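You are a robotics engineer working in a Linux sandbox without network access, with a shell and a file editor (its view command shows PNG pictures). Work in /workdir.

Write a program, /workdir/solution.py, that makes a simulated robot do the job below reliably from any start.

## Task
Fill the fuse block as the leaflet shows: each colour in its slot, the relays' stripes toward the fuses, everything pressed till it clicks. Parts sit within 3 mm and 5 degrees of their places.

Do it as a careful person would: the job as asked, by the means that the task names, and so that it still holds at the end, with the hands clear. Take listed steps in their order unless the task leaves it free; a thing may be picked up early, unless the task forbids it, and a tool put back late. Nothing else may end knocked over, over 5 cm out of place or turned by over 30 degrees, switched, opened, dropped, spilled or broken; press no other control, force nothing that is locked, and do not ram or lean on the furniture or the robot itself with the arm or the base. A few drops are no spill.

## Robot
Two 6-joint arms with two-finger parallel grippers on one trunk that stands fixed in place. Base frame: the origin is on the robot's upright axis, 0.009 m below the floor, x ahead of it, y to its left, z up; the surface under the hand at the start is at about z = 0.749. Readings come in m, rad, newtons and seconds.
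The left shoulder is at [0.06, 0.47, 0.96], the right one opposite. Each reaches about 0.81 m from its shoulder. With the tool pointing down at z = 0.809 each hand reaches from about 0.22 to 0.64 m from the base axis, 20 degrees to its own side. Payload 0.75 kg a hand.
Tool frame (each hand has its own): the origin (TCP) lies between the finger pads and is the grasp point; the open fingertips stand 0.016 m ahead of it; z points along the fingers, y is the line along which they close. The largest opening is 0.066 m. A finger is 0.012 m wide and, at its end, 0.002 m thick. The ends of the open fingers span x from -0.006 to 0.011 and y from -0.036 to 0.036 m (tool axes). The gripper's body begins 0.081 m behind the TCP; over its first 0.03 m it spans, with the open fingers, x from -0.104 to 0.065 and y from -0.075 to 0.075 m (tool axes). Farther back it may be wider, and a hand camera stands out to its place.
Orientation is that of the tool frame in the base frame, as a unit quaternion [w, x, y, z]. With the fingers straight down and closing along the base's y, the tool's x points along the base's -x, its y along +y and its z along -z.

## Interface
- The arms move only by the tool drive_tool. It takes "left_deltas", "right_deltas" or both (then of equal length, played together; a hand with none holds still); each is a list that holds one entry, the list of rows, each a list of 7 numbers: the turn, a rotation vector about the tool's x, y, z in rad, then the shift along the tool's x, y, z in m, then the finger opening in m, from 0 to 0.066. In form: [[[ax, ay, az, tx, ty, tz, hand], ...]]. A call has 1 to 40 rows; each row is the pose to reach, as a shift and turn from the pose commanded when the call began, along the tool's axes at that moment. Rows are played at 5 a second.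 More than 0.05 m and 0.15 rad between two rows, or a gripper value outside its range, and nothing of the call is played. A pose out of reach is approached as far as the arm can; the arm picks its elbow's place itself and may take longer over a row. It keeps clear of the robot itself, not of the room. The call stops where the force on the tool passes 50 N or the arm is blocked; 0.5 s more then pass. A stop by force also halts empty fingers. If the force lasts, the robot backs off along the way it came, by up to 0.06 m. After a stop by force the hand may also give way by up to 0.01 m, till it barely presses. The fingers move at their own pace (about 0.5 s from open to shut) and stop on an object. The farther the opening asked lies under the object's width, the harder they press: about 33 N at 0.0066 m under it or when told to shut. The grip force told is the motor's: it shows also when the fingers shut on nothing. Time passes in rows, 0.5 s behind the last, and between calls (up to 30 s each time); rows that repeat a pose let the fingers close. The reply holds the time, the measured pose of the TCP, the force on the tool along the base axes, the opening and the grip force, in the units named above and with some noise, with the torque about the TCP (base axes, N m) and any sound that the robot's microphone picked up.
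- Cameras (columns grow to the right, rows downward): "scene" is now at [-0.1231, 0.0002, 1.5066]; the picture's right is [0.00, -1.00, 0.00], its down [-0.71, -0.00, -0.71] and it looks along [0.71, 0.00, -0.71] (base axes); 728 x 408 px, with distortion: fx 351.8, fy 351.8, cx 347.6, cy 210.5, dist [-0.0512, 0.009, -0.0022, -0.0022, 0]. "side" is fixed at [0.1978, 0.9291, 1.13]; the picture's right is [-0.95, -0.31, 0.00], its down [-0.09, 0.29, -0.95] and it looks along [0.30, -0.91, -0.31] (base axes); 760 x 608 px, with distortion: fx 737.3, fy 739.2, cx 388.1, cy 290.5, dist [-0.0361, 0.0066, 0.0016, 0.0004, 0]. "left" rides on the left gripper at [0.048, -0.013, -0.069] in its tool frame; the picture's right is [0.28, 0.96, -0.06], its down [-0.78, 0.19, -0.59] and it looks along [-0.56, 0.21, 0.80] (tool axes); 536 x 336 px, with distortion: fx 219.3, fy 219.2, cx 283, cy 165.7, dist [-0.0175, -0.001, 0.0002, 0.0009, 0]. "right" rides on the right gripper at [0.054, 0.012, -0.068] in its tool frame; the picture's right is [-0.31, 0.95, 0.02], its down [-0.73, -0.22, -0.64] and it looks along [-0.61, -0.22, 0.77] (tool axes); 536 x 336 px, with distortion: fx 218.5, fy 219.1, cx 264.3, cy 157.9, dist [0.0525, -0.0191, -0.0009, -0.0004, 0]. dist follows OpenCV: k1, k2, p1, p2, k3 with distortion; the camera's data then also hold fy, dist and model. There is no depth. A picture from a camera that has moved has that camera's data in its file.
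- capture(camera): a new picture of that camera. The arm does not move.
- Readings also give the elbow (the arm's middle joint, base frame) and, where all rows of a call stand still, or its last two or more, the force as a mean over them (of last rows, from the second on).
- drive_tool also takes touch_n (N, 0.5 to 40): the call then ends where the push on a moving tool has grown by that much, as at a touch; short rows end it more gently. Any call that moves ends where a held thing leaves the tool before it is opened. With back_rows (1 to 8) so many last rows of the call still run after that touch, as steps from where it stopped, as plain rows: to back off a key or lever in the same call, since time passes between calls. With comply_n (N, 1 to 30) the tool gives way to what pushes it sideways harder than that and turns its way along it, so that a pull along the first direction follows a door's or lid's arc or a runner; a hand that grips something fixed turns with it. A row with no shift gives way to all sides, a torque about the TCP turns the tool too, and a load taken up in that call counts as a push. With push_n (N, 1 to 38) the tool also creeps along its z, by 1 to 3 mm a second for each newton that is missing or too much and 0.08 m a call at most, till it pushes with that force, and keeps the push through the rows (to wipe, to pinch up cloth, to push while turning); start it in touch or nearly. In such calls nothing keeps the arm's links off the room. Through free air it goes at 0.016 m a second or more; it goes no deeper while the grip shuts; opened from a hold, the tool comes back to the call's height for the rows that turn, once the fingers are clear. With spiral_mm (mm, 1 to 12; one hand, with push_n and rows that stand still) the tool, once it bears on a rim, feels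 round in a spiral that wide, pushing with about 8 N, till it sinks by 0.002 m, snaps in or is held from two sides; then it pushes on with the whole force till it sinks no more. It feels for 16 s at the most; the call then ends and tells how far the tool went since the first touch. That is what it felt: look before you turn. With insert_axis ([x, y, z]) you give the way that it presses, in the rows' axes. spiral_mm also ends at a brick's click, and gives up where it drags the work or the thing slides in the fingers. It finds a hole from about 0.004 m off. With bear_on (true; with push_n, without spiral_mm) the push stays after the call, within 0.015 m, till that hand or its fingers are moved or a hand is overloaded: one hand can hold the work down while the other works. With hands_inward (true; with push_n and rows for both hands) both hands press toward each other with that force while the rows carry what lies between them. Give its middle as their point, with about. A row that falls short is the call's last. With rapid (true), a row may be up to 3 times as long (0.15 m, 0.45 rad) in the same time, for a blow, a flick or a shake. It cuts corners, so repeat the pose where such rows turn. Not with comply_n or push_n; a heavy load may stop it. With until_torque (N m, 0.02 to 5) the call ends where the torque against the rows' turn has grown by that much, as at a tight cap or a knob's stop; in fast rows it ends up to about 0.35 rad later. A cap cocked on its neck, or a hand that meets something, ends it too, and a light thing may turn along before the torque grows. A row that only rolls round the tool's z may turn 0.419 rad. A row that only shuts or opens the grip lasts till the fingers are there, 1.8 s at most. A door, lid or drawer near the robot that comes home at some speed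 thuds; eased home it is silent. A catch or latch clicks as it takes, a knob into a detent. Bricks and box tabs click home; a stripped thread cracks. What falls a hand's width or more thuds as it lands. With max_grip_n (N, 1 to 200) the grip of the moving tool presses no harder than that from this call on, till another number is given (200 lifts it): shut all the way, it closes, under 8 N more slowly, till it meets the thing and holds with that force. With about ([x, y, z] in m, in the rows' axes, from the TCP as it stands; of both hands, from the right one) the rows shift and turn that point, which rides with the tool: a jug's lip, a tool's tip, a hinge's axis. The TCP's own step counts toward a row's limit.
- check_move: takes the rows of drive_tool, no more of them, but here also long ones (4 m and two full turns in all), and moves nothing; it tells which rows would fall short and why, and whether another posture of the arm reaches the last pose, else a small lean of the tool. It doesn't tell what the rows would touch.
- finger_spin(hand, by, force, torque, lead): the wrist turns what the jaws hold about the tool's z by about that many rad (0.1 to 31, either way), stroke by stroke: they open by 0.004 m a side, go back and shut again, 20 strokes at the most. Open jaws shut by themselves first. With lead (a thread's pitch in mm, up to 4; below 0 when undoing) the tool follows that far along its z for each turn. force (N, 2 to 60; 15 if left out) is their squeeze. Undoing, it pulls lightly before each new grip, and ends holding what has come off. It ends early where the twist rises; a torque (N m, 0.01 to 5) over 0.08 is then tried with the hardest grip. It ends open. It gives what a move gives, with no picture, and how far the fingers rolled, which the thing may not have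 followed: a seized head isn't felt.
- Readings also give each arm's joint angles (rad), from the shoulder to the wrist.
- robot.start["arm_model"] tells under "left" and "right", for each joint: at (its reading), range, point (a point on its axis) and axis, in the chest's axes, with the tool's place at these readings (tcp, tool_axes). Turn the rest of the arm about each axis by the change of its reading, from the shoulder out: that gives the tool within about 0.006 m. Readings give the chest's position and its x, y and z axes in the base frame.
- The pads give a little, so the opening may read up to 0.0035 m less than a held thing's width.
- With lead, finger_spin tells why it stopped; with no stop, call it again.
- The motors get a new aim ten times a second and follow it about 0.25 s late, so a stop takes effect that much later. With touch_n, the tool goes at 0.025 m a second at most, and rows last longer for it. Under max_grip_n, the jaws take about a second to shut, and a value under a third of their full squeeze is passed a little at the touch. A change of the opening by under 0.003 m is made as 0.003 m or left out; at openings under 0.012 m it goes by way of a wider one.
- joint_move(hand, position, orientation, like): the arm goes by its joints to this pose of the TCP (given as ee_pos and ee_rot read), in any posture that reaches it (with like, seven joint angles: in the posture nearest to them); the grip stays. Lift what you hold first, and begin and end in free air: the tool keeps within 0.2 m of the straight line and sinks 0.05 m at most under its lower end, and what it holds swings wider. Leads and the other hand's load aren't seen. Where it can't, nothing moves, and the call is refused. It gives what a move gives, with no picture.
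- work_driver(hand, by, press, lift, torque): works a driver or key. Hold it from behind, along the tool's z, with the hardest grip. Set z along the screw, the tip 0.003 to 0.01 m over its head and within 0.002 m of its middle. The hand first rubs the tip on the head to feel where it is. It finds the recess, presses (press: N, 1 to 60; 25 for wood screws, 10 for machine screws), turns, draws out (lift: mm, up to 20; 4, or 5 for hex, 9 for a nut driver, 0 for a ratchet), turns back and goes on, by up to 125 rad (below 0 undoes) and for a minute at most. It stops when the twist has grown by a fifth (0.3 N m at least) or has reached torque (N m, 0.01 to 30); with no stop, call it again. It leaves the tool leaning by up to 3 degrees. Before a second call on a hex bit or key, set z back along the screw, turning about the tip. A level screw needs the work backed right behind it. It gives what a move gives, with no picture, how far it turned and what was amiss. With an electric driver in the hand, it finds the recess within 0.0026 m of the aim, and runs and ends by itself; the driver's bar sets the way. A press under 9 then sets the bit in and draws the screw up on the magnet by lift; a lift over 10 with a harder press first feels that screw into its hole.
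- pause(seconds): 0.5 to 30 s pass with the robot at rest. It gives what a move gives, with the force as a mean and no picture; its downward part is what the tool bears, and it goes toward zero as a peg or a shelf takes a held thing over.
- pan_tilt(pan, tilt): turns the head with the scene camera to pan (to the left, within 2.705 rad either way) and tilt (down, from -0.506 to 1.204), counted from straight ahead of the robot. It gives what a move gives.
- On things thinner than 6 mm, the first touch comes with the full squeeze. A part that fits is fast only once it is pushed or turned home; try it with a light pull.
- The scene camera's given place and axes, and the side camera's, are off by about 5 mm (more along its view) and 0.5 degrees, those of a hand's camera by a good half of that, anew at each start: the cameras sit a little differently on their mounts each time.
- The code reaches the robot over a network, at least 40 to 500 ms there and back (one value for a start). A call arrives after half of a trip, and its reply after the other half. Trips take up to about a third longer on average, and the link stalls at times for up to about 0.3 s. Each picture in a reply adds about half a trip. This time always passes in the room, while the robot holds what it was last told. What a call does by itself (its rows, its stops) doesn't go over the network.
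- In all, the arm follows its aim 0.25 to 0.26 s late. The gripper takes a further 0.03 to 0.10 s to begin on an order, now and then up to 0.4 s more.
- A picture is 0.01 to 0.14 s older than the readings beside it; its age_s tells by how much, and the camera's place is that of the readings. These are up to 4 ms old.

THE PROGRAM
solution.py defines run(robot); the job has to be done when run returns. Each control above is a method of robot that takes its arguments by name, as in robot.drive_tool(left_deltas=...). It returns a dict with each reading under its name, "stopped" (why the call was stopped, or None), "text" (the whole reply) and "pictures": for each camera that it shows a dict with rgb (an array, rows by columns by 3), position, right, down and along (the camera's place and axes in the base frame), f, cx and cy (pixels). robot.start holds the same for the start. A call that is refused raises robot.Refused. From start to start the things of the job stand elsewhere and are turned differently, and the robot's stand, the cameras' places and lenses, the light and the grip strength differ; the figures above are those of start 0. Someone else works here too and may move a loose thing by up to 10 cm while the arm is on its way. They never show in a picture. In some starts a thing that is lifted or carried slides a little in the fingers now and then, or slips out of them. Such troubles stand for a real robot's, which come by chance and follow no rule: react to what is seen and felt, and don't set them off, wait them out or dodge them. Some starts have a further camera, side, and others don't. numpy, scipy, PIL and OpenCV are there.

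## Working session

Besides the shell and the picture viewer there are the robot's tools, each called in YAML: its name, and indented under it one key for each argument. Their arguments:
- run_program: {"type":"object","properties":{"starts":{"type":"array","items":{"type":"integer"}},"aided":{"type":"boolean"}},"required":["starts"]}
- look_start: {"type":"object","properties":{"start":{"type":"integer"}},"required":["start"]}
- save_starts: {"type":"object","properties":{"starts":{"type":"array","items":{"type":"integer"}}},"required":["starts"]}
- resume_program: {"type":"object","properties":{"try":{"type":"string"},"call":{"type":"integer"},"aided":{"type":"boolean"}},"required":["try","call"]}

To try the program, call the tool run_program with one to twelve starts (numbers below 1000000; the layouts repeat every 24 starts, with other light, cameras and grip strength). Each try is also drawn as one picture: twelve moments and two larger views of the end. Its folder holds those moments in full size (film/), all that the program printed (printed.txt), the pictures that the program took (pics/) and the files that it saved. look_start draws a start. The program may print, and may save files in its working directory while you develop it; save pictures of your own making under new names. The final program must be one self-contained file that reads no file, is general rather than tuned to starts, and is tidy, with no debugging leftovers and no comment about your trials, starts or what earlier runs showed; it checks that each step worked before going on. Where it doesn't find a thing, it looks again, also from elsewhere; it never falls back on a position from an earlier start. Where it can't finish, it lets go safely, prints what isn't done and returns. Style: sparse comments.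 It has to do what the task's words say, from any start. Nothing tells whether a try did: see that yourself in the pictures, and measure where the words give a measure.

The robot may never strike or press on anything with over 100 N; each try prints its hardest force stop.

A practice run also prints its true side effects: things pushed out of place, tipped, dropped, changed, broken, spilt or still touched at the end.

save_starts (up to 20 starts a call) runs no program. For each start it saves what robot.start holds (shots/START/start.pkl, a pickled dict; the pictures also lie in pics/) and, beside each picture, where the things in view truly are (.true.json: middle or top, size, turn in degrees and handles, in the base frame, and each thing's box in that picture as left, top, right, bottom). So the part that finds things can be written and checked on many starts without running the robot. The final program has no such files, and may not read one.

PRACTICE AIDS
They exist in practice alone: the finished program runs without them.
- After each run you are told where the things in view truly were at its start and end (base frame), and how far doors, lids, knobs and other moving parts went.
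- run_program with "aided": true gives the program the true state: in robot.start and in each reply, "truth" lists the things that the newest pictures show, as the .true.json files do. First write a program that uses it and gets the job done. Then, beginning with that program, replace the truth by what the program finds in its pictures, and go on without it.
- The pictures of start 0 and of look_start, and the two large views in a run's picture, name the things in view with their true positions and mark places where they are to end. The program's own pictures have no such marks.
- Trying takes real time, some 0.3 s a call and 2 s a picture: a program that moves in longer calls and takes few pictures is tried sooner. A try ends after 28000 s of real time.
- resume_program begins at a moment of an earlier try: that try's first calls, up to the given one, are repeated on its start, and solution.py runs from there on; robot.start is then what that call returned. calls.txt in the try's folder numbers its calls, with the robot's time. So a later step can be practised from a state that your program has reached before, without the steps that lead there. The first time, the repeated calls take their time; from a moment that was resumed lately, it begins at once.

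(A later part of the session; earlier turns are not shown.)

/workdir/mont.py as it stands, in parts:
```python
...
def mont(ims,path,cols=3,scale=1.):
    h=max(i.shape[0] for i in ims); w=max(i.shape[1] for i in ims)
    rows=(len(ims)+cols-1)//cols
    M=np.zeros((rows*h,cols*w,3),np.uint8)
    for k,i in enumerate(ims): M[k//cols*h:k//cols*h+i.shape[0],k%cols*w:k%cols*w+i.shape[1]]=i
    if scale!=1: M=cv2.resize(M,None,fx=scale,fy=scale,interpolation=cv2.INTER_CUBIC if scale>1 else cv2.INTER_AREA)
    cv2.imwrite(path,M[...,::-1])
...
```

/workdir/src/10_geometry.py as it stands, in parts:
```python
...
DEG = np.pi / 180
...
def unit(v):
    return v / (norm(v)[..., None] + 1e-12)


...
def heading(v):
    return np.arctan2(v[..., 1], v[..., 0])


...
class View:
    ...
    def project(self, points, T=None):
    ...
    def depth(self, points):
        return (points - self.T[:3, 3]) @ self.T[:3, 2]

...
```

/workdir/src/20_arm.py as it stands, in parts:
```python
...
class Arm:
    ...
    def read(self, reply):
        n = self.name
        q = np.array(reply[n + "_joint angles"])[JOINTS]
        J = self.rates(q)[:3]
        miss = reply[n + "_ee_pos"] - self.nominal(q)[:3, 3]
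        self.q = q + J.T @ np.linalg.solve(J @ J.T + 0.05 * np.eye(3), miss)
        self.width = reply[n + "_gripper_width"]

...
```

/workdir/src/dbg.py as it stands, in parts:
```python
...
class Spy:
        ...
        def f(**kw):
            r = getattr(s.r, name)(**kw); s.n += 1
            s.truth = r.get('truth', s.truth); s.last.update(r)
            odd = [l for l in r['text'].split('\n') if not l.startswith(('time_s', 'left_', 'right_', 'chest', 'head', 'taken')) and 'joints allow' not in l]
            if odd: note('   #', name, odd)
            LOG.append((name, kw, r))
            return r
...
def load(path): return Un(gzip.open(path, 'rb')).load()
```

```bash
cd /workdir && cat src/40_rig.py src/dbg.py x2.py lib.py mont.py
```

```text
# ---------------------------------------------------------------- the robot in its room

LEAFLET = Shape([slab(210, 148.5, (-2, 0)), slab((73, 196), (-115, -57), (0.4, 0.5))], 0.012)
LEAFLET_PANEL = LEAFLET.solids[1].mean(0)
LEAFLET_SLOPE = 60 * DEG
PANELS = {(-135, 36): 1, (0, 36): 0.5, (135, 36): 0.5, (-135, -92): 0.5, (0, -84): 1, (135, -86): 1}
TOOL_TURNS = np.concatenate([tool_turn(*(grid(np.arange(0, 360, 15), np.arange(0, 81, 10)) * DEG).T, on_top)
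                             for on_top in (True, False)])


class Rig:
    """The arms, the cameras and what stands around them, with one filter over all their errors."""

    def __init__(self, robot):
        self.robot = robot
        self.arms = [Arm(robot, "left"), Arm(robot, "right")]
        n = len(ARM_SPREAD)
        # The block's place and turn, then the errors of the scene camera and of each arm.
        self.state = np.r_[0, 0, 0.74 + BLOCK_HEIGHT, np.zeros(7 + 2 * n)]
        self.doubt = np.diag(np.r_[0, 0, 0.015, 0, [0.005, 0.005, 0.01] + [0.01] * 3, ARM_SPREAD, ARM_SPREAD] ** 2)
        self.share = {arm: slice(10 + i * n, 10 + (i + 1) * n) for i, arm in enumerate(self.arms)}
        for arm in self.arms:
            arm.error = self.state[self.share[arm]]
        self.leaflet, self.trays, self.parts, self.seated = None, [], [], {}

    @property
    def table(self):
        return self.state[2] - BLOCK_HEIGHT

    def block(self, state=None):
        state = self.state if state is None else state
        return pose(rot_z(state[3]), state[:3])

    def camera(self, view, state=None):
        state = self.state if state is None else state
        if view.arm is None:
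            return view.given @ nudge(state[4:10])
        error = state[self.share[view.arm]]
        return view.arm.tool(view.q, error) @ view.arm.eye(error)

    def snap(self, arm=None):
        name = arm.name if arm else "scene"
        view = View(self.robot.capture(camera=name)["pictures"][name])
        view.arm, view.q = arm, arm and arm.q
        view.T = self.camera(view)
        if arm:
            for side, i in itertools.product((1, -1), range(len(FINGER) - 1)):
                view.cover(view.hidden, (finger_points(FINGER[i:i + 2, 0]) + [0, arm.width / 2, 0]) * [1, side, 1], arm.eye())
            view.hidden = cv2.dilate(view.hidden, np.ones((5, 5), np.uint8))
        return view

    def learn(self, misses, noise, gate=np.inf):
        """A Kalman step on misses(state), which should be zero; False if they are too unlikely."""
        state = self.state.copy()
        for _ in range(2):
            r, H = jacobian(lambda x: misses(state + x), len(state))
            r = r + H @ (self.state - state)
            spread = H @ self.doubt @ H.T + noise
            gain = np.linalg.solve(spread, H @ self.doubt).T
            state = self.state - gain @ r
        self.surprise = r @ np.linalg.solve(spread, r)
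        if self.surprise > gate:
            return False
        self.state[:] = state
        self.doubt -= gain @ H @ self.doubt
        self.doubt = (self.doubt + self.doubt.T) / 2
        return True

    def unsettle_block(self, by):
        self.doubt[[0, 1, 3], [0, 1, 3]] += np.array([by, by, 6 * by]) ** 2

    def see_block(self, view, held=(), guesses=None):
        """Measures the block's print in a view; returns the number of patches found."""
        bodies = [apply(T, kind.shape.solids[0]) for kind, T in self.seated.values()]
        tracks = [(track_block(view, inv(block) @ view.T, bodies + [apply(inv(block), body) for body in held]), block)
                  for block in ([self.block()] if guesses is None else guesses)]
        (T, noise, count), block = max(tracks, key=lambda track: track[0][2])
        if not count:
            return 0
        noise = noise + np.diag([0.0003] * 3 + [0.0015] * 3) ** 2

        def misses(state):
            return gap(self.block(state) @ T, self.camera(view, state))

        self.unsettle_block(0.0002)
        if guesses is not None or not self.learn(misses, noise, 30):
            if count < 6:
                return 0
            self.state[[0, 1, 3]] = *block[:2, 3], heading(block[:3, 0])
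            self.unsettle_block(0.03)
            self.learn(misses, noise)
        view.T = self.camera(view)
        return count

    def search_block(self, view):
        """Finds the block anywhere in a view."""
        step = 0.002
        plan, seen = ground_plan(view, view.lab[..., 0].copy(), self.state[2], step / 2)
        pattern = cv2.resize(PRINT, None, None, PRINT_STEP / step, PRINT_STEP / step, cv2.INTER_AREA)
        plan, pattern = (cv2.GaussianBlur(a, (0, 0), 1) - cv2.GaussianBlur(a, (0, 0), 5) for a in (cv2.pyrDown(plan), pattern))
        for seat in self.seated:
            x, y, a, b = PATCHES[2 * seat] if seat < len(LABELS) else np.zeros(4)
            (u0, v0), (u1, v1) = ((np.array([[x - a, y - b], [x + a, y + b]]) - PRINT_CORNER) / step).astype(int)
            pattern[v0:v1, u0:u1] = 0
        plan *= seen[::2, ::2] / np.sqrt(cv2.GaussianBlur(plan ** 2, (0, 0), 5) + 4)
        _, pixel, turn = find_pattern(plan, pattern, np.arange(0, 360, 2.5) * DEG)
        block = pose(rot_z(turn), [*(AREA[0] + np.array(pixel) * step), self.state[2]])
        return self.see_block(view, guesses=block @ pose(p=SEATS[:3] - SEATS[1]))

    def search_leaflet(self, view):
        """Finds the leaflet by its six panels, then by its outline."""
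        points = grid(np.arange(-204, 205, 12), np.arange(-140, 141, 14), [0]) * MM
        pattern = -sum(shade * (abs(points[:, :2] / MM - centre) < [57, 29]).all(1) for centre, shade in PANELS.items())
        pattern = unit(pattern - pattern.mean())
        light = cv2.GaussianBlur(view.lab[..., 0], (0, 0), 2)
        tries = grid(np.arange(0.55, 0.95, 0.025), np.arange(-0.45, 0.46, 0.025), np.arange(-140, -39, 10) * DEG)
        for size in (1, 0.4, 0):
            poses = pose(rot_z(tries[:, 2]) @ rot_x(LEAFLET_SLOPE), np.insert(tries[:, :2], 2, self.table + 0.14, 1))
            seen = sample(light, view.project(apply(poses, points)))
            score = unit(seen - seen.mean(1, keepdims=True)) @ pattern
            tries = tries[score.argmax()] + grid(*[range(-3, 4)] * 3) * [0.008, 0.008, 0.05] * size
        note("leaflet", score.max())
        if score.max() > 0.55:
            self.leaflet = refine(LEAFLET, [view], poses[score.argmax()], [0.02, 0.02, 0.004, 0.01, 0.02, 0.1])[0]
        return self.leaflet is not None

    def fixtures(self):
        """Boxes round everything but the loose parts."""
        boxes = [(pose(p=[0, 0, 0.78]), np.array([0.2, 0.62, 0.06])), (pose(p=[1.04, 0, 0.9]), np.array([0.2, 1, 0.15]))]
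        boxes += BLOCK.boxes(self.block())
        for shape, T in self.trays:
            boxes += shape.boxes(T)
        for kind, T in self.seated.values():
            boxes += kind.shape.boxes(self.block() @ T)[:1]
        boxes.append((self.block() @ pose(p=SEATS[-1]), np.array([0.003, 0.003, 0.017])))
        if self.leaflet is not None:
            boxes.append((self.leaflet @ pose(p=[0, 0, -0.06]), np.array([0.213, 0.153, 0.064])))
        return boxes

    def obstacles(self, but=None):
        return self.fixtures() + [b for part in self.parts if part is not but for b in part.kind.shape.boxes(part.T)]

    def clearance(self, balls, boxes, floor=None, enough=0.03):
        """The least distance of each set of balls from the boxes and the table."""
        centres, radii = balls
        shape = centres.shape[:-2]
        centres = centres.reshape((-1,) + centres.shape[-2:]).astype(np.float32)
        room = np.minimum((centres[..., 2] - radii).min(-1) - (self.table if floor is None else floor), enough)
        low, high = ([centres[..., i] + side * np.float32(radii + enough) for i in range(3)] for side in (-1, 1))
        for T, half in boxes:
            span = abs(T[:3, :3]) @ half
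            near = np.ones(centres.shape[:2], bool)
            for i in range(3):
                near &= (low[i] < float(T[i, 3] + span[i])) & (high[i] > float(T[i, 3] - span[i]))
            row, ball = np.nonzero(near)
            out = abs((centres[row, ball] - T[:3, 3]) @ T[:3, :3]) - half
            np.minimum.at(room, row, norm(np.maximum(out, 0)) + np.minimum(out.max(-1), 0) - radii[ball])
        return room.reshape(shape)

    def go(self, arm, q, held=(), pace=1.0):
        """Swings an arm to a posture, as high over things as it takes."""
        boxes, ways = self.obstacles(), []
        lifts = np.array([(0, 0, 0), (0, -0.12, 0.03), (0, -0.25, 0.1), (0, -0.45, 0.22), (0, -0.75, 0.45), (0, -1.1, 0.7)])
        for a, b in sorted(itertools.product(np.pad(lifts, ((0, 0), (0, 3))), repeat=2), key=lambda ab: -ab[0][1] - ab[1][1]):
            knots = np.array([arm.q, arm.q + a, q + b, q])
            path = np.concatenate([np.linspace(u, v, n) for u, v, n in zip(knots, knots[1:], (6, 40, 6))])
            balls = arm.body(path, max(arm.width, arm.grip), held)
            room = self.clearance(balls, boxes)
            start, end = (room[i] + 0.15 * norm(balls[0] - balls[0][i]).max(-1) - 0.004 for i in (0, -1))
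            ways.append(((room - np.minimum(0.025, np.minimum(start, end))).min(), knots))
            if ways[-1][0] >= 0:
                break
        arm.swing(max(ways, key=lambda way: way[0])[1][1:], pace)

    def use(self, arm):
        """Parks every arm but this one."""
        for other in self.arms:
            if other is not arm and not other.parked:
                self.go(other, np.array([-0.35, -0.35, 1.85, 0, 1.3, other.q[5]]))
            other.parked = other is not arm

    def viewpoints(self, arm, target, distance, raised=0.15):
        """Postures whose camera sees a point, a little above the picture's middle, and the directions it is seen from."""
        eye = arm.eye()
        T = pose(TOOL_TURNS, target - TOOL_TURNS @ apply(eye, unit(np.array([0, -raised, 1])) * distance))
        q, places = arm.solve(T), apply(T, eye[:3, 3])
        good = (arm.slack(q) > 0.06) & in_sight(target + UP * 0.004, places, self.fixtures())
        good[good] = self.clearance(arm.body(q[good], OPEN), self.obstacles()) > 0.02
        return q[good], unit(places[good] - target)

    def look(self, arm, q):
        self.use(arm)
        arm.grip = OPEN
        self.go(arm, q)
        return self.snap(arm)

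    def overview(self, pan=0.0):
        self.use(None)
        self.robot.pan_tilt(pan=pan, tilt=0.9)
        self.robot.pause(seconds=0.5)
        return self.snap()

    def locate_block(self):
        for pan in (0, 0.3, -0.3):
            view = self.overview(pan)
            if self.search_block(view) and self.search_leaflet(view):
                return view
        raise Trouble("the block or the leaflet was not found")

    def calibrate(self, arm):
        """Learns an arm's errors from the block's print, seen in postures that differ widely."""
        done, views = [], []
        for distance in (0.2, 0.17, 0.15, 0.17, 0.14, 0.19):
            target = self.state[:3] - [0, 0.04 * arm.side, 0]
            q, sight = self.viewpoints(arm, target, distance, 0.3)
            variety = norm((q[:, None] - done)[..., 3:] * [1, 1.5, 0.35]).min(1) if done else sight[:, 2]
            done.append(q[np.argmax(variety - 0.15 * abs(q - arm.q).max(1) - 10 * np.maximum(0, 0.75 - sight[:, 2]))])
            views.append(self.look(arm, done[-1]))
            count = self.see_block(views[-1]) or self.search_block(views[-1])
            note("calibrate", arm.name, count, round(self.surprise, 1))
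        return views


import pickle, time, traceback
np.set_printoptions(precision=4, suppress=True, linewidth=170)
LOG = []
class Spy:
    def __init__(s, robot):
        s.r = robot; s.start = robot.start; s.Refused = robot.Refused; s.truth = robot.start.get('truth'); s.n = 0; s.last=dict(robot.start); SPY[0] = s
    def __getattr__(s, name):
        def f(**kw):
            r = getattr(s.r, name)(**kw); s.n += 1
            s.truth = r.get('truth', s.truth); s.last.update(r)
            odd = [l for l in r['text'].split('\n') if not l.startswith(('time_s', 'left_', 'right_', 'chest', 'head', 'taken')) and 'joints allow' not in l]
            if odd: note('   #', name, odd)
            LOG.append((name, kw, r))
            return r
        return f
def near(robot, p):
    t = min(robot.truth, key=lambda t: norm(np.array(t['centre']) - p) + (t['name']=='fuse block'))
    return t
def mm(v): return (np.asarray(v) * 1e3).round(1)
NOTES = []
SPY = [None]
def note(*a):
    s = SPY[0]
    line = (f"{s.n} {s.last['time_s']} " if s else '') + ' '.join(str(x) for x in a)
    if s: open('notes.txt', 'a').write(line + '\n')
    else: print(line)
import io
class Pk(pickle.Pickler):
    def persistent_id(s, o):
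        if isinstance(o, type) and globals().get(o.__name__) is o and o.__module__ == Pk.__module__: return 'g:' + o.__name__
        if type(o).__name__ in ('Spy', 'Fake'): return 'robot'
        if type(o).__name__ == 'Kind': return 'k:' + o.name
    def reducer_override(s, o):
        if isinstance(o, View): return object.__new__, (View,), {k: v for k, v in o.__dict__.items() if k not in ('lab', 'edges', 'tints', 'hsv')}
        return NotImplemented
class Un(pickle.Unpickler):
    def persistent_load(s, p): return SPY[0] if p == 'robot' else globals()[p[2:]] if p[0] == 'g' else globals()[p[2:].upper()]
import gzip
def save(o, path):
    with gzip.open(path, 'wb', 1) as f: Pk(f).dump(o)
def load(path): return Un(gzip.open(path, 'rb')).load()
def run(robot):
    robot=Spy(robot); D={}
    try:
        rig=D['rig']=Rig(robot); D['scene']=rig.locate_block(); T={}
        def tr():
            for t in robot.truth: T[tuple(t['centre'])]=t
        tr(); D['truth']=T; D['cal']=[];D['survey']=[];D['close']=[];D['leaf']=[]
        for arm in rig.arms:
            D['cal']+=rig.calibrate(arm)
            q,s=rig.viewpoints(arm,apply(rig.leaflet,LEAFLET_PANEL+[0,0,.01]),.16,.4)
            if len(q): D['leaf'].append(rig.look(arm,q[np.argmax(s@rig.leaflet[:3,2]-.02*abs(q-arm.q).max(1))]))
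            for x,y in [(.58,.17),(.44,.17),(.32,.08),(.3,.28),(.32,.46),(.45,.33),(.48,.47),(.57,.33),(.66,.46),(.69,.3)]:
                q,s=rig.viewpoints(arm,np.array([x,-arm.side*y,rig.table+.055]),.2,.4)
                if len(q): D['survey'].append(rig.look(arm,q[np.argmin(norm(s-UP)+.15*abs(q-arm.q).max(1))])); tr(); note('survey',x,y,rig.see_block(D['survey'][-1]),round(rig.surprise,1),mm(arm.q-arm.aim))
                else: note('none',x,y)
            for t in sorted(T.values(),key=lambda t:t['centre'][1]):
                p=np.array(t['centre'])
                if t['name']=='fuse block' or p[1]*arm.side>0: continue
                q,s=rig.viewpoints(arm,p+UP*.004,.15); vs=[]; used=[]
                if not len(q): note('none',p); continue
                for k in range(3):
                    cost=norm(s-UP) if not used else -np.minimum(norm(s[:,None]-used).min(1),.65)+3*np.maximum(0,.7-s[:,2])
                    i=np.argmin(cost+.15*abs(q-arm.q).max(1)); used.append(s[i]); vs.append(rig.look(arm,q[i]))
                D['close'].append((near(robot,p),vs))
        D['scene2']=rig.overview()
    except Exception: print(traceback.format_exc())
    save(D,'data.pkl')
import glob,json,sys
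for f in sorted(glob.glob('/workdir/src/[1-9]*.py'))+['/workdir/src/dbg.py']: exec(compile(open(f).read(),f,'exec'))
from mont import mont
S=[0,24,1,25,2,3,4,5,6,7,8,9,34,11,12,13,14,15,16,17,18,19,20,21,22,23]
def truth(s):
    T={}
    for f in glob.glob(f'/workdir/shots/{s}/pics/*.true.json'):
        for t in json.load(open(f))['things']: T[tuple(t['centre'])]=t
    return list(T.values())
def start(s): return pickle.load(open(f'/workdir/shots/{s}/start.pkl','rb'))
class Fake:
    def __init__(s,n): s.start=start(n) if isinstance(n,int) else n

import os
if os.path.exists('/workdir/v/a.png'): os.remove('/workdir/v/a.png')
import sys,pickle,cv2,numpy as np
def mont(ims,path,cols=3,scale=1.):
    h=max(i.shape[0] for i in ims); w=max(i.shape[1] for i in ims)
    rows=(len(ims)+cols-1)//cols
    M=np.zeros((rows*h,cols*w,3),np.uint8)
    for k,i in enumerate(ims): M[k//cols*h:k//cols*h+i.shape[0],k%cols*w:k%cols*w+i.shape[1]]=i
    if scale!=1: M=cv2.resize(M,None,fx=scale,fy=scale,interpolation=cv2.INTER_CUBIC if scale>1 else cv2.INTER_AREA)
    cv2.imwrite(path,M[...,::-1])
if __name__=='__main__':
    L=pickle.load(open(sys.argv[1]+'/log.pkl','rb'))
    idx=eval(sys.argv[2]); ims=[]
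    for i in idx:
        if 0<i<=len(L):
            for c,p in L[i-1][2]['pictures'].items():
                a=p['rgb'].copy(); cv2.putText(a,f'{i} {c}',(5,15),0,.5,(255,0,255),1); ims.append(a)
    mont(ims,'v/a.png',int(sys.argv[3]),float(sys.argv[4]))
```

```bash
cd /workdir && cat > t1.py <<'E'
exec(open('lib.py').read())
D=load('runs/016_start5/data.pkl')
print({k:(len(v) if hasattr(v,'__len__') else 1) for k,v in D.items()})
for t in list(D['truth'].values())[:3]: print(t)
mont([D['scene'].rgb],'v/a.png',1,2.)
mont([v.rgb for v in D['survey']],'v/b.png',4,.9)
E
python t1.py; ls -la runs/016_start5
```

```text
{'rig': 1, 'scene': 1, 'truth': 22, 'cal': 12, 'survey': 20, 'close': 15, 'leaf': 1, 'scene2': 1}
{'name': 'fuse block', 'centre': [0.535, 0.014, 0.77], 'size': [0.3, 0.15, 0.068], 'yaw': -85.0, 'tilt': 0, 'foot_top_z': [0.736, 0.804]}
{'name': 'cube relay', 'centre': [0.668, -0.321, 0.75], 'size': [0.028, 0.028, 0.037], 'yaw': -107.0, 'tilt': 90, 'foot_top_z': [0.736, 0.764]}
{'name': 'cube relay', 'centre': [0.53, -0.219, 0.764], 'size': [0.028, 0.028, 0.037], 'yaw': -102.0, 'tilt': 0, 'foot_top_z': [0.746, 0.783]}
total 32492
drwxr-xr-x  4 agent agent     4096 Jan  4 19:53 .
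drwxr-xr-x 20 agent agent     4096 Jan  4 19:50 ..
-rw-r--r--  1 agent agent     3430 Jan  1  1970 calls.txt
-rw-r--r--  1 agent agent 31598430 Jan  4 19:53 data.pkl
drwxr-xr-x  2 agent agent     4096 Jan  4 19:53 film
-rw-r--r--  1 agent agent  1594555 Jan  1  1970 film.png
-rw-r--r--  1 agent agent     1685 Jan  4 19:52 notes.txt
drwxr-xr-x  2 agent agent     4096 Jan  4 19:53 pics
-rw-r--r--  1 agent agent        0 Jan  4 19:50 printed.txt
-rw-r--r--  1 agent agent    46597 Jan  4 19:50 solution.py
```

View /workdir/v/a.png

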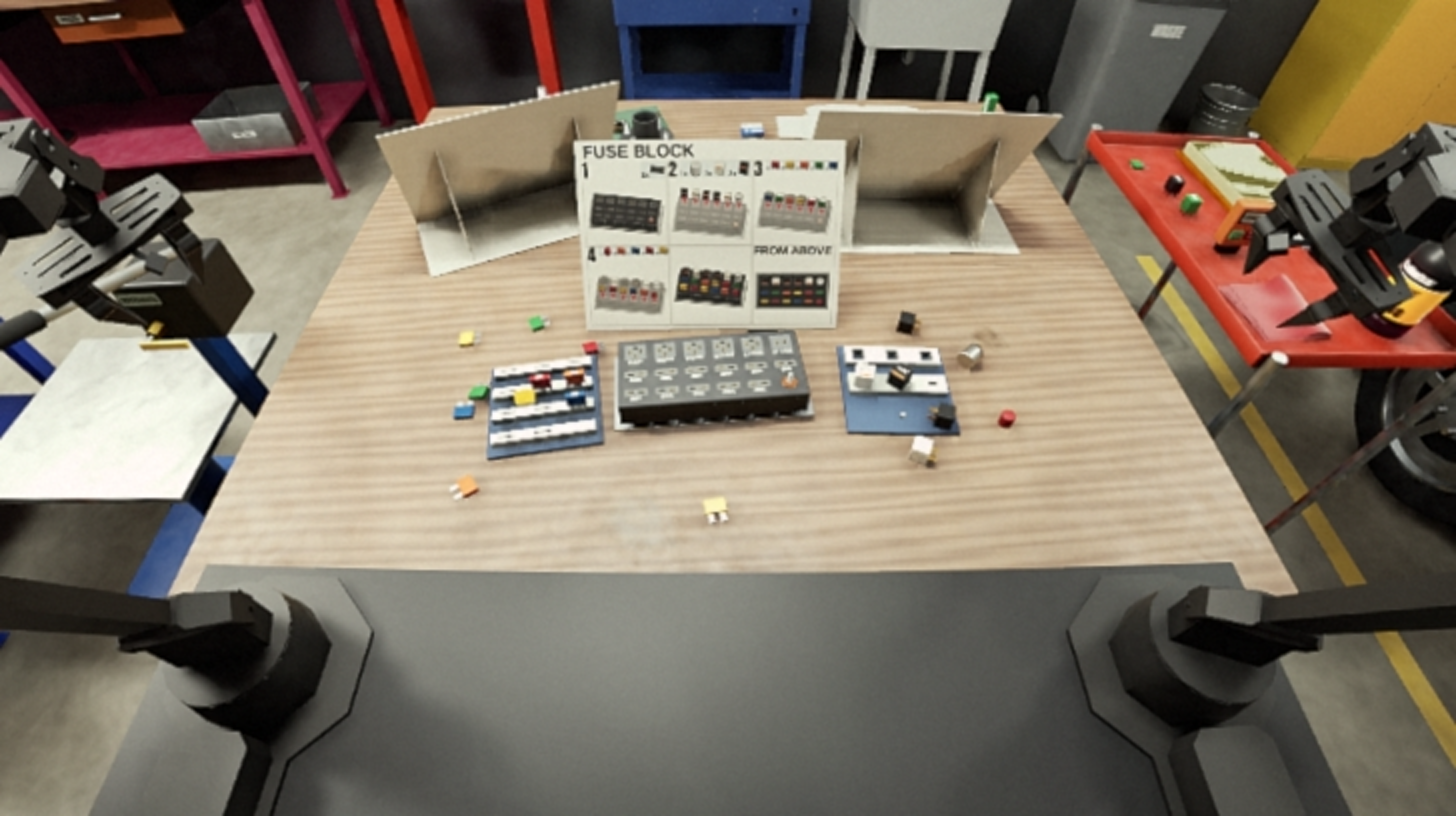

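View /workdir/v/b.png

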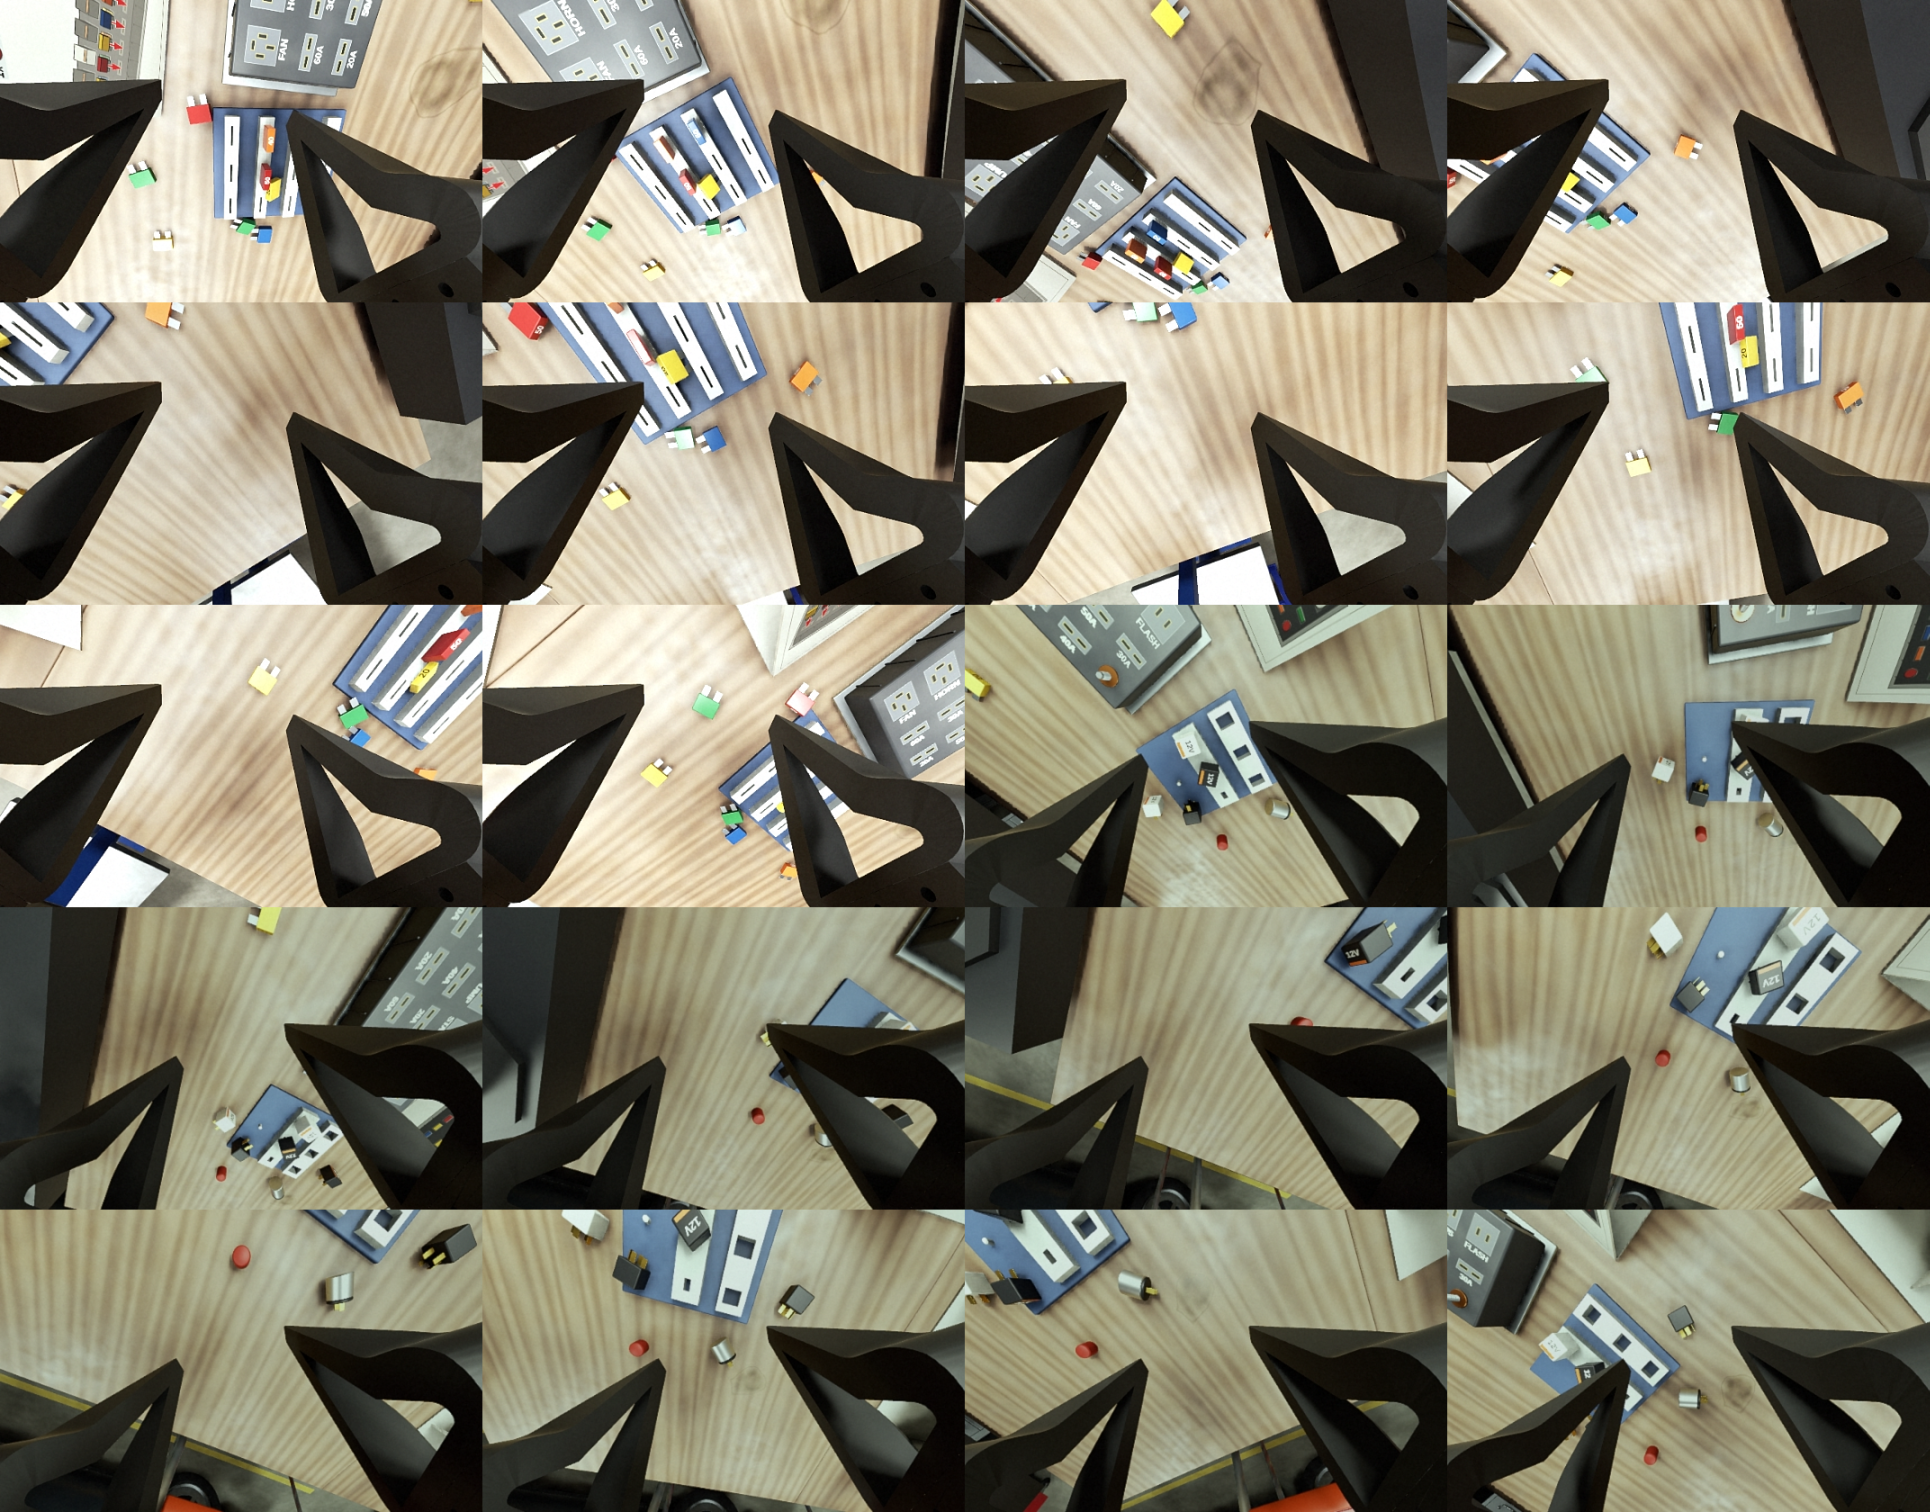

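```bash
cd /workdir && cat > t1.py <<'E'
exec(open('lib.py').read())
D=load('runs/016_start5/data.pkl')
ims=[]
for t,vs in D['close']:
    for v in vs:
        p=np.array(t['centre']); u=v.project(p); r=int(v.f[0]*.04/v.depth(p))
        a=cv2.resize(cv2.getRectSubPix(v.rgb,(2*r,2*r),tuple(map(float,u))),(200,200),interpolation=cv2.INTER_CUBIC)
        s=unit(v.T[:3,3]-p)
        cv2.putText(a,f"{t['name'][:6]} el{np.arcsin(s[2])/DEG:.0f} az{heading(s)/DEG:.0f}",(2,12),0,.45,(255,0,255),1); ims.append(a)
mont(ims,'v/a.png',9)
E
python t1.py
```

```text
(no output)
```

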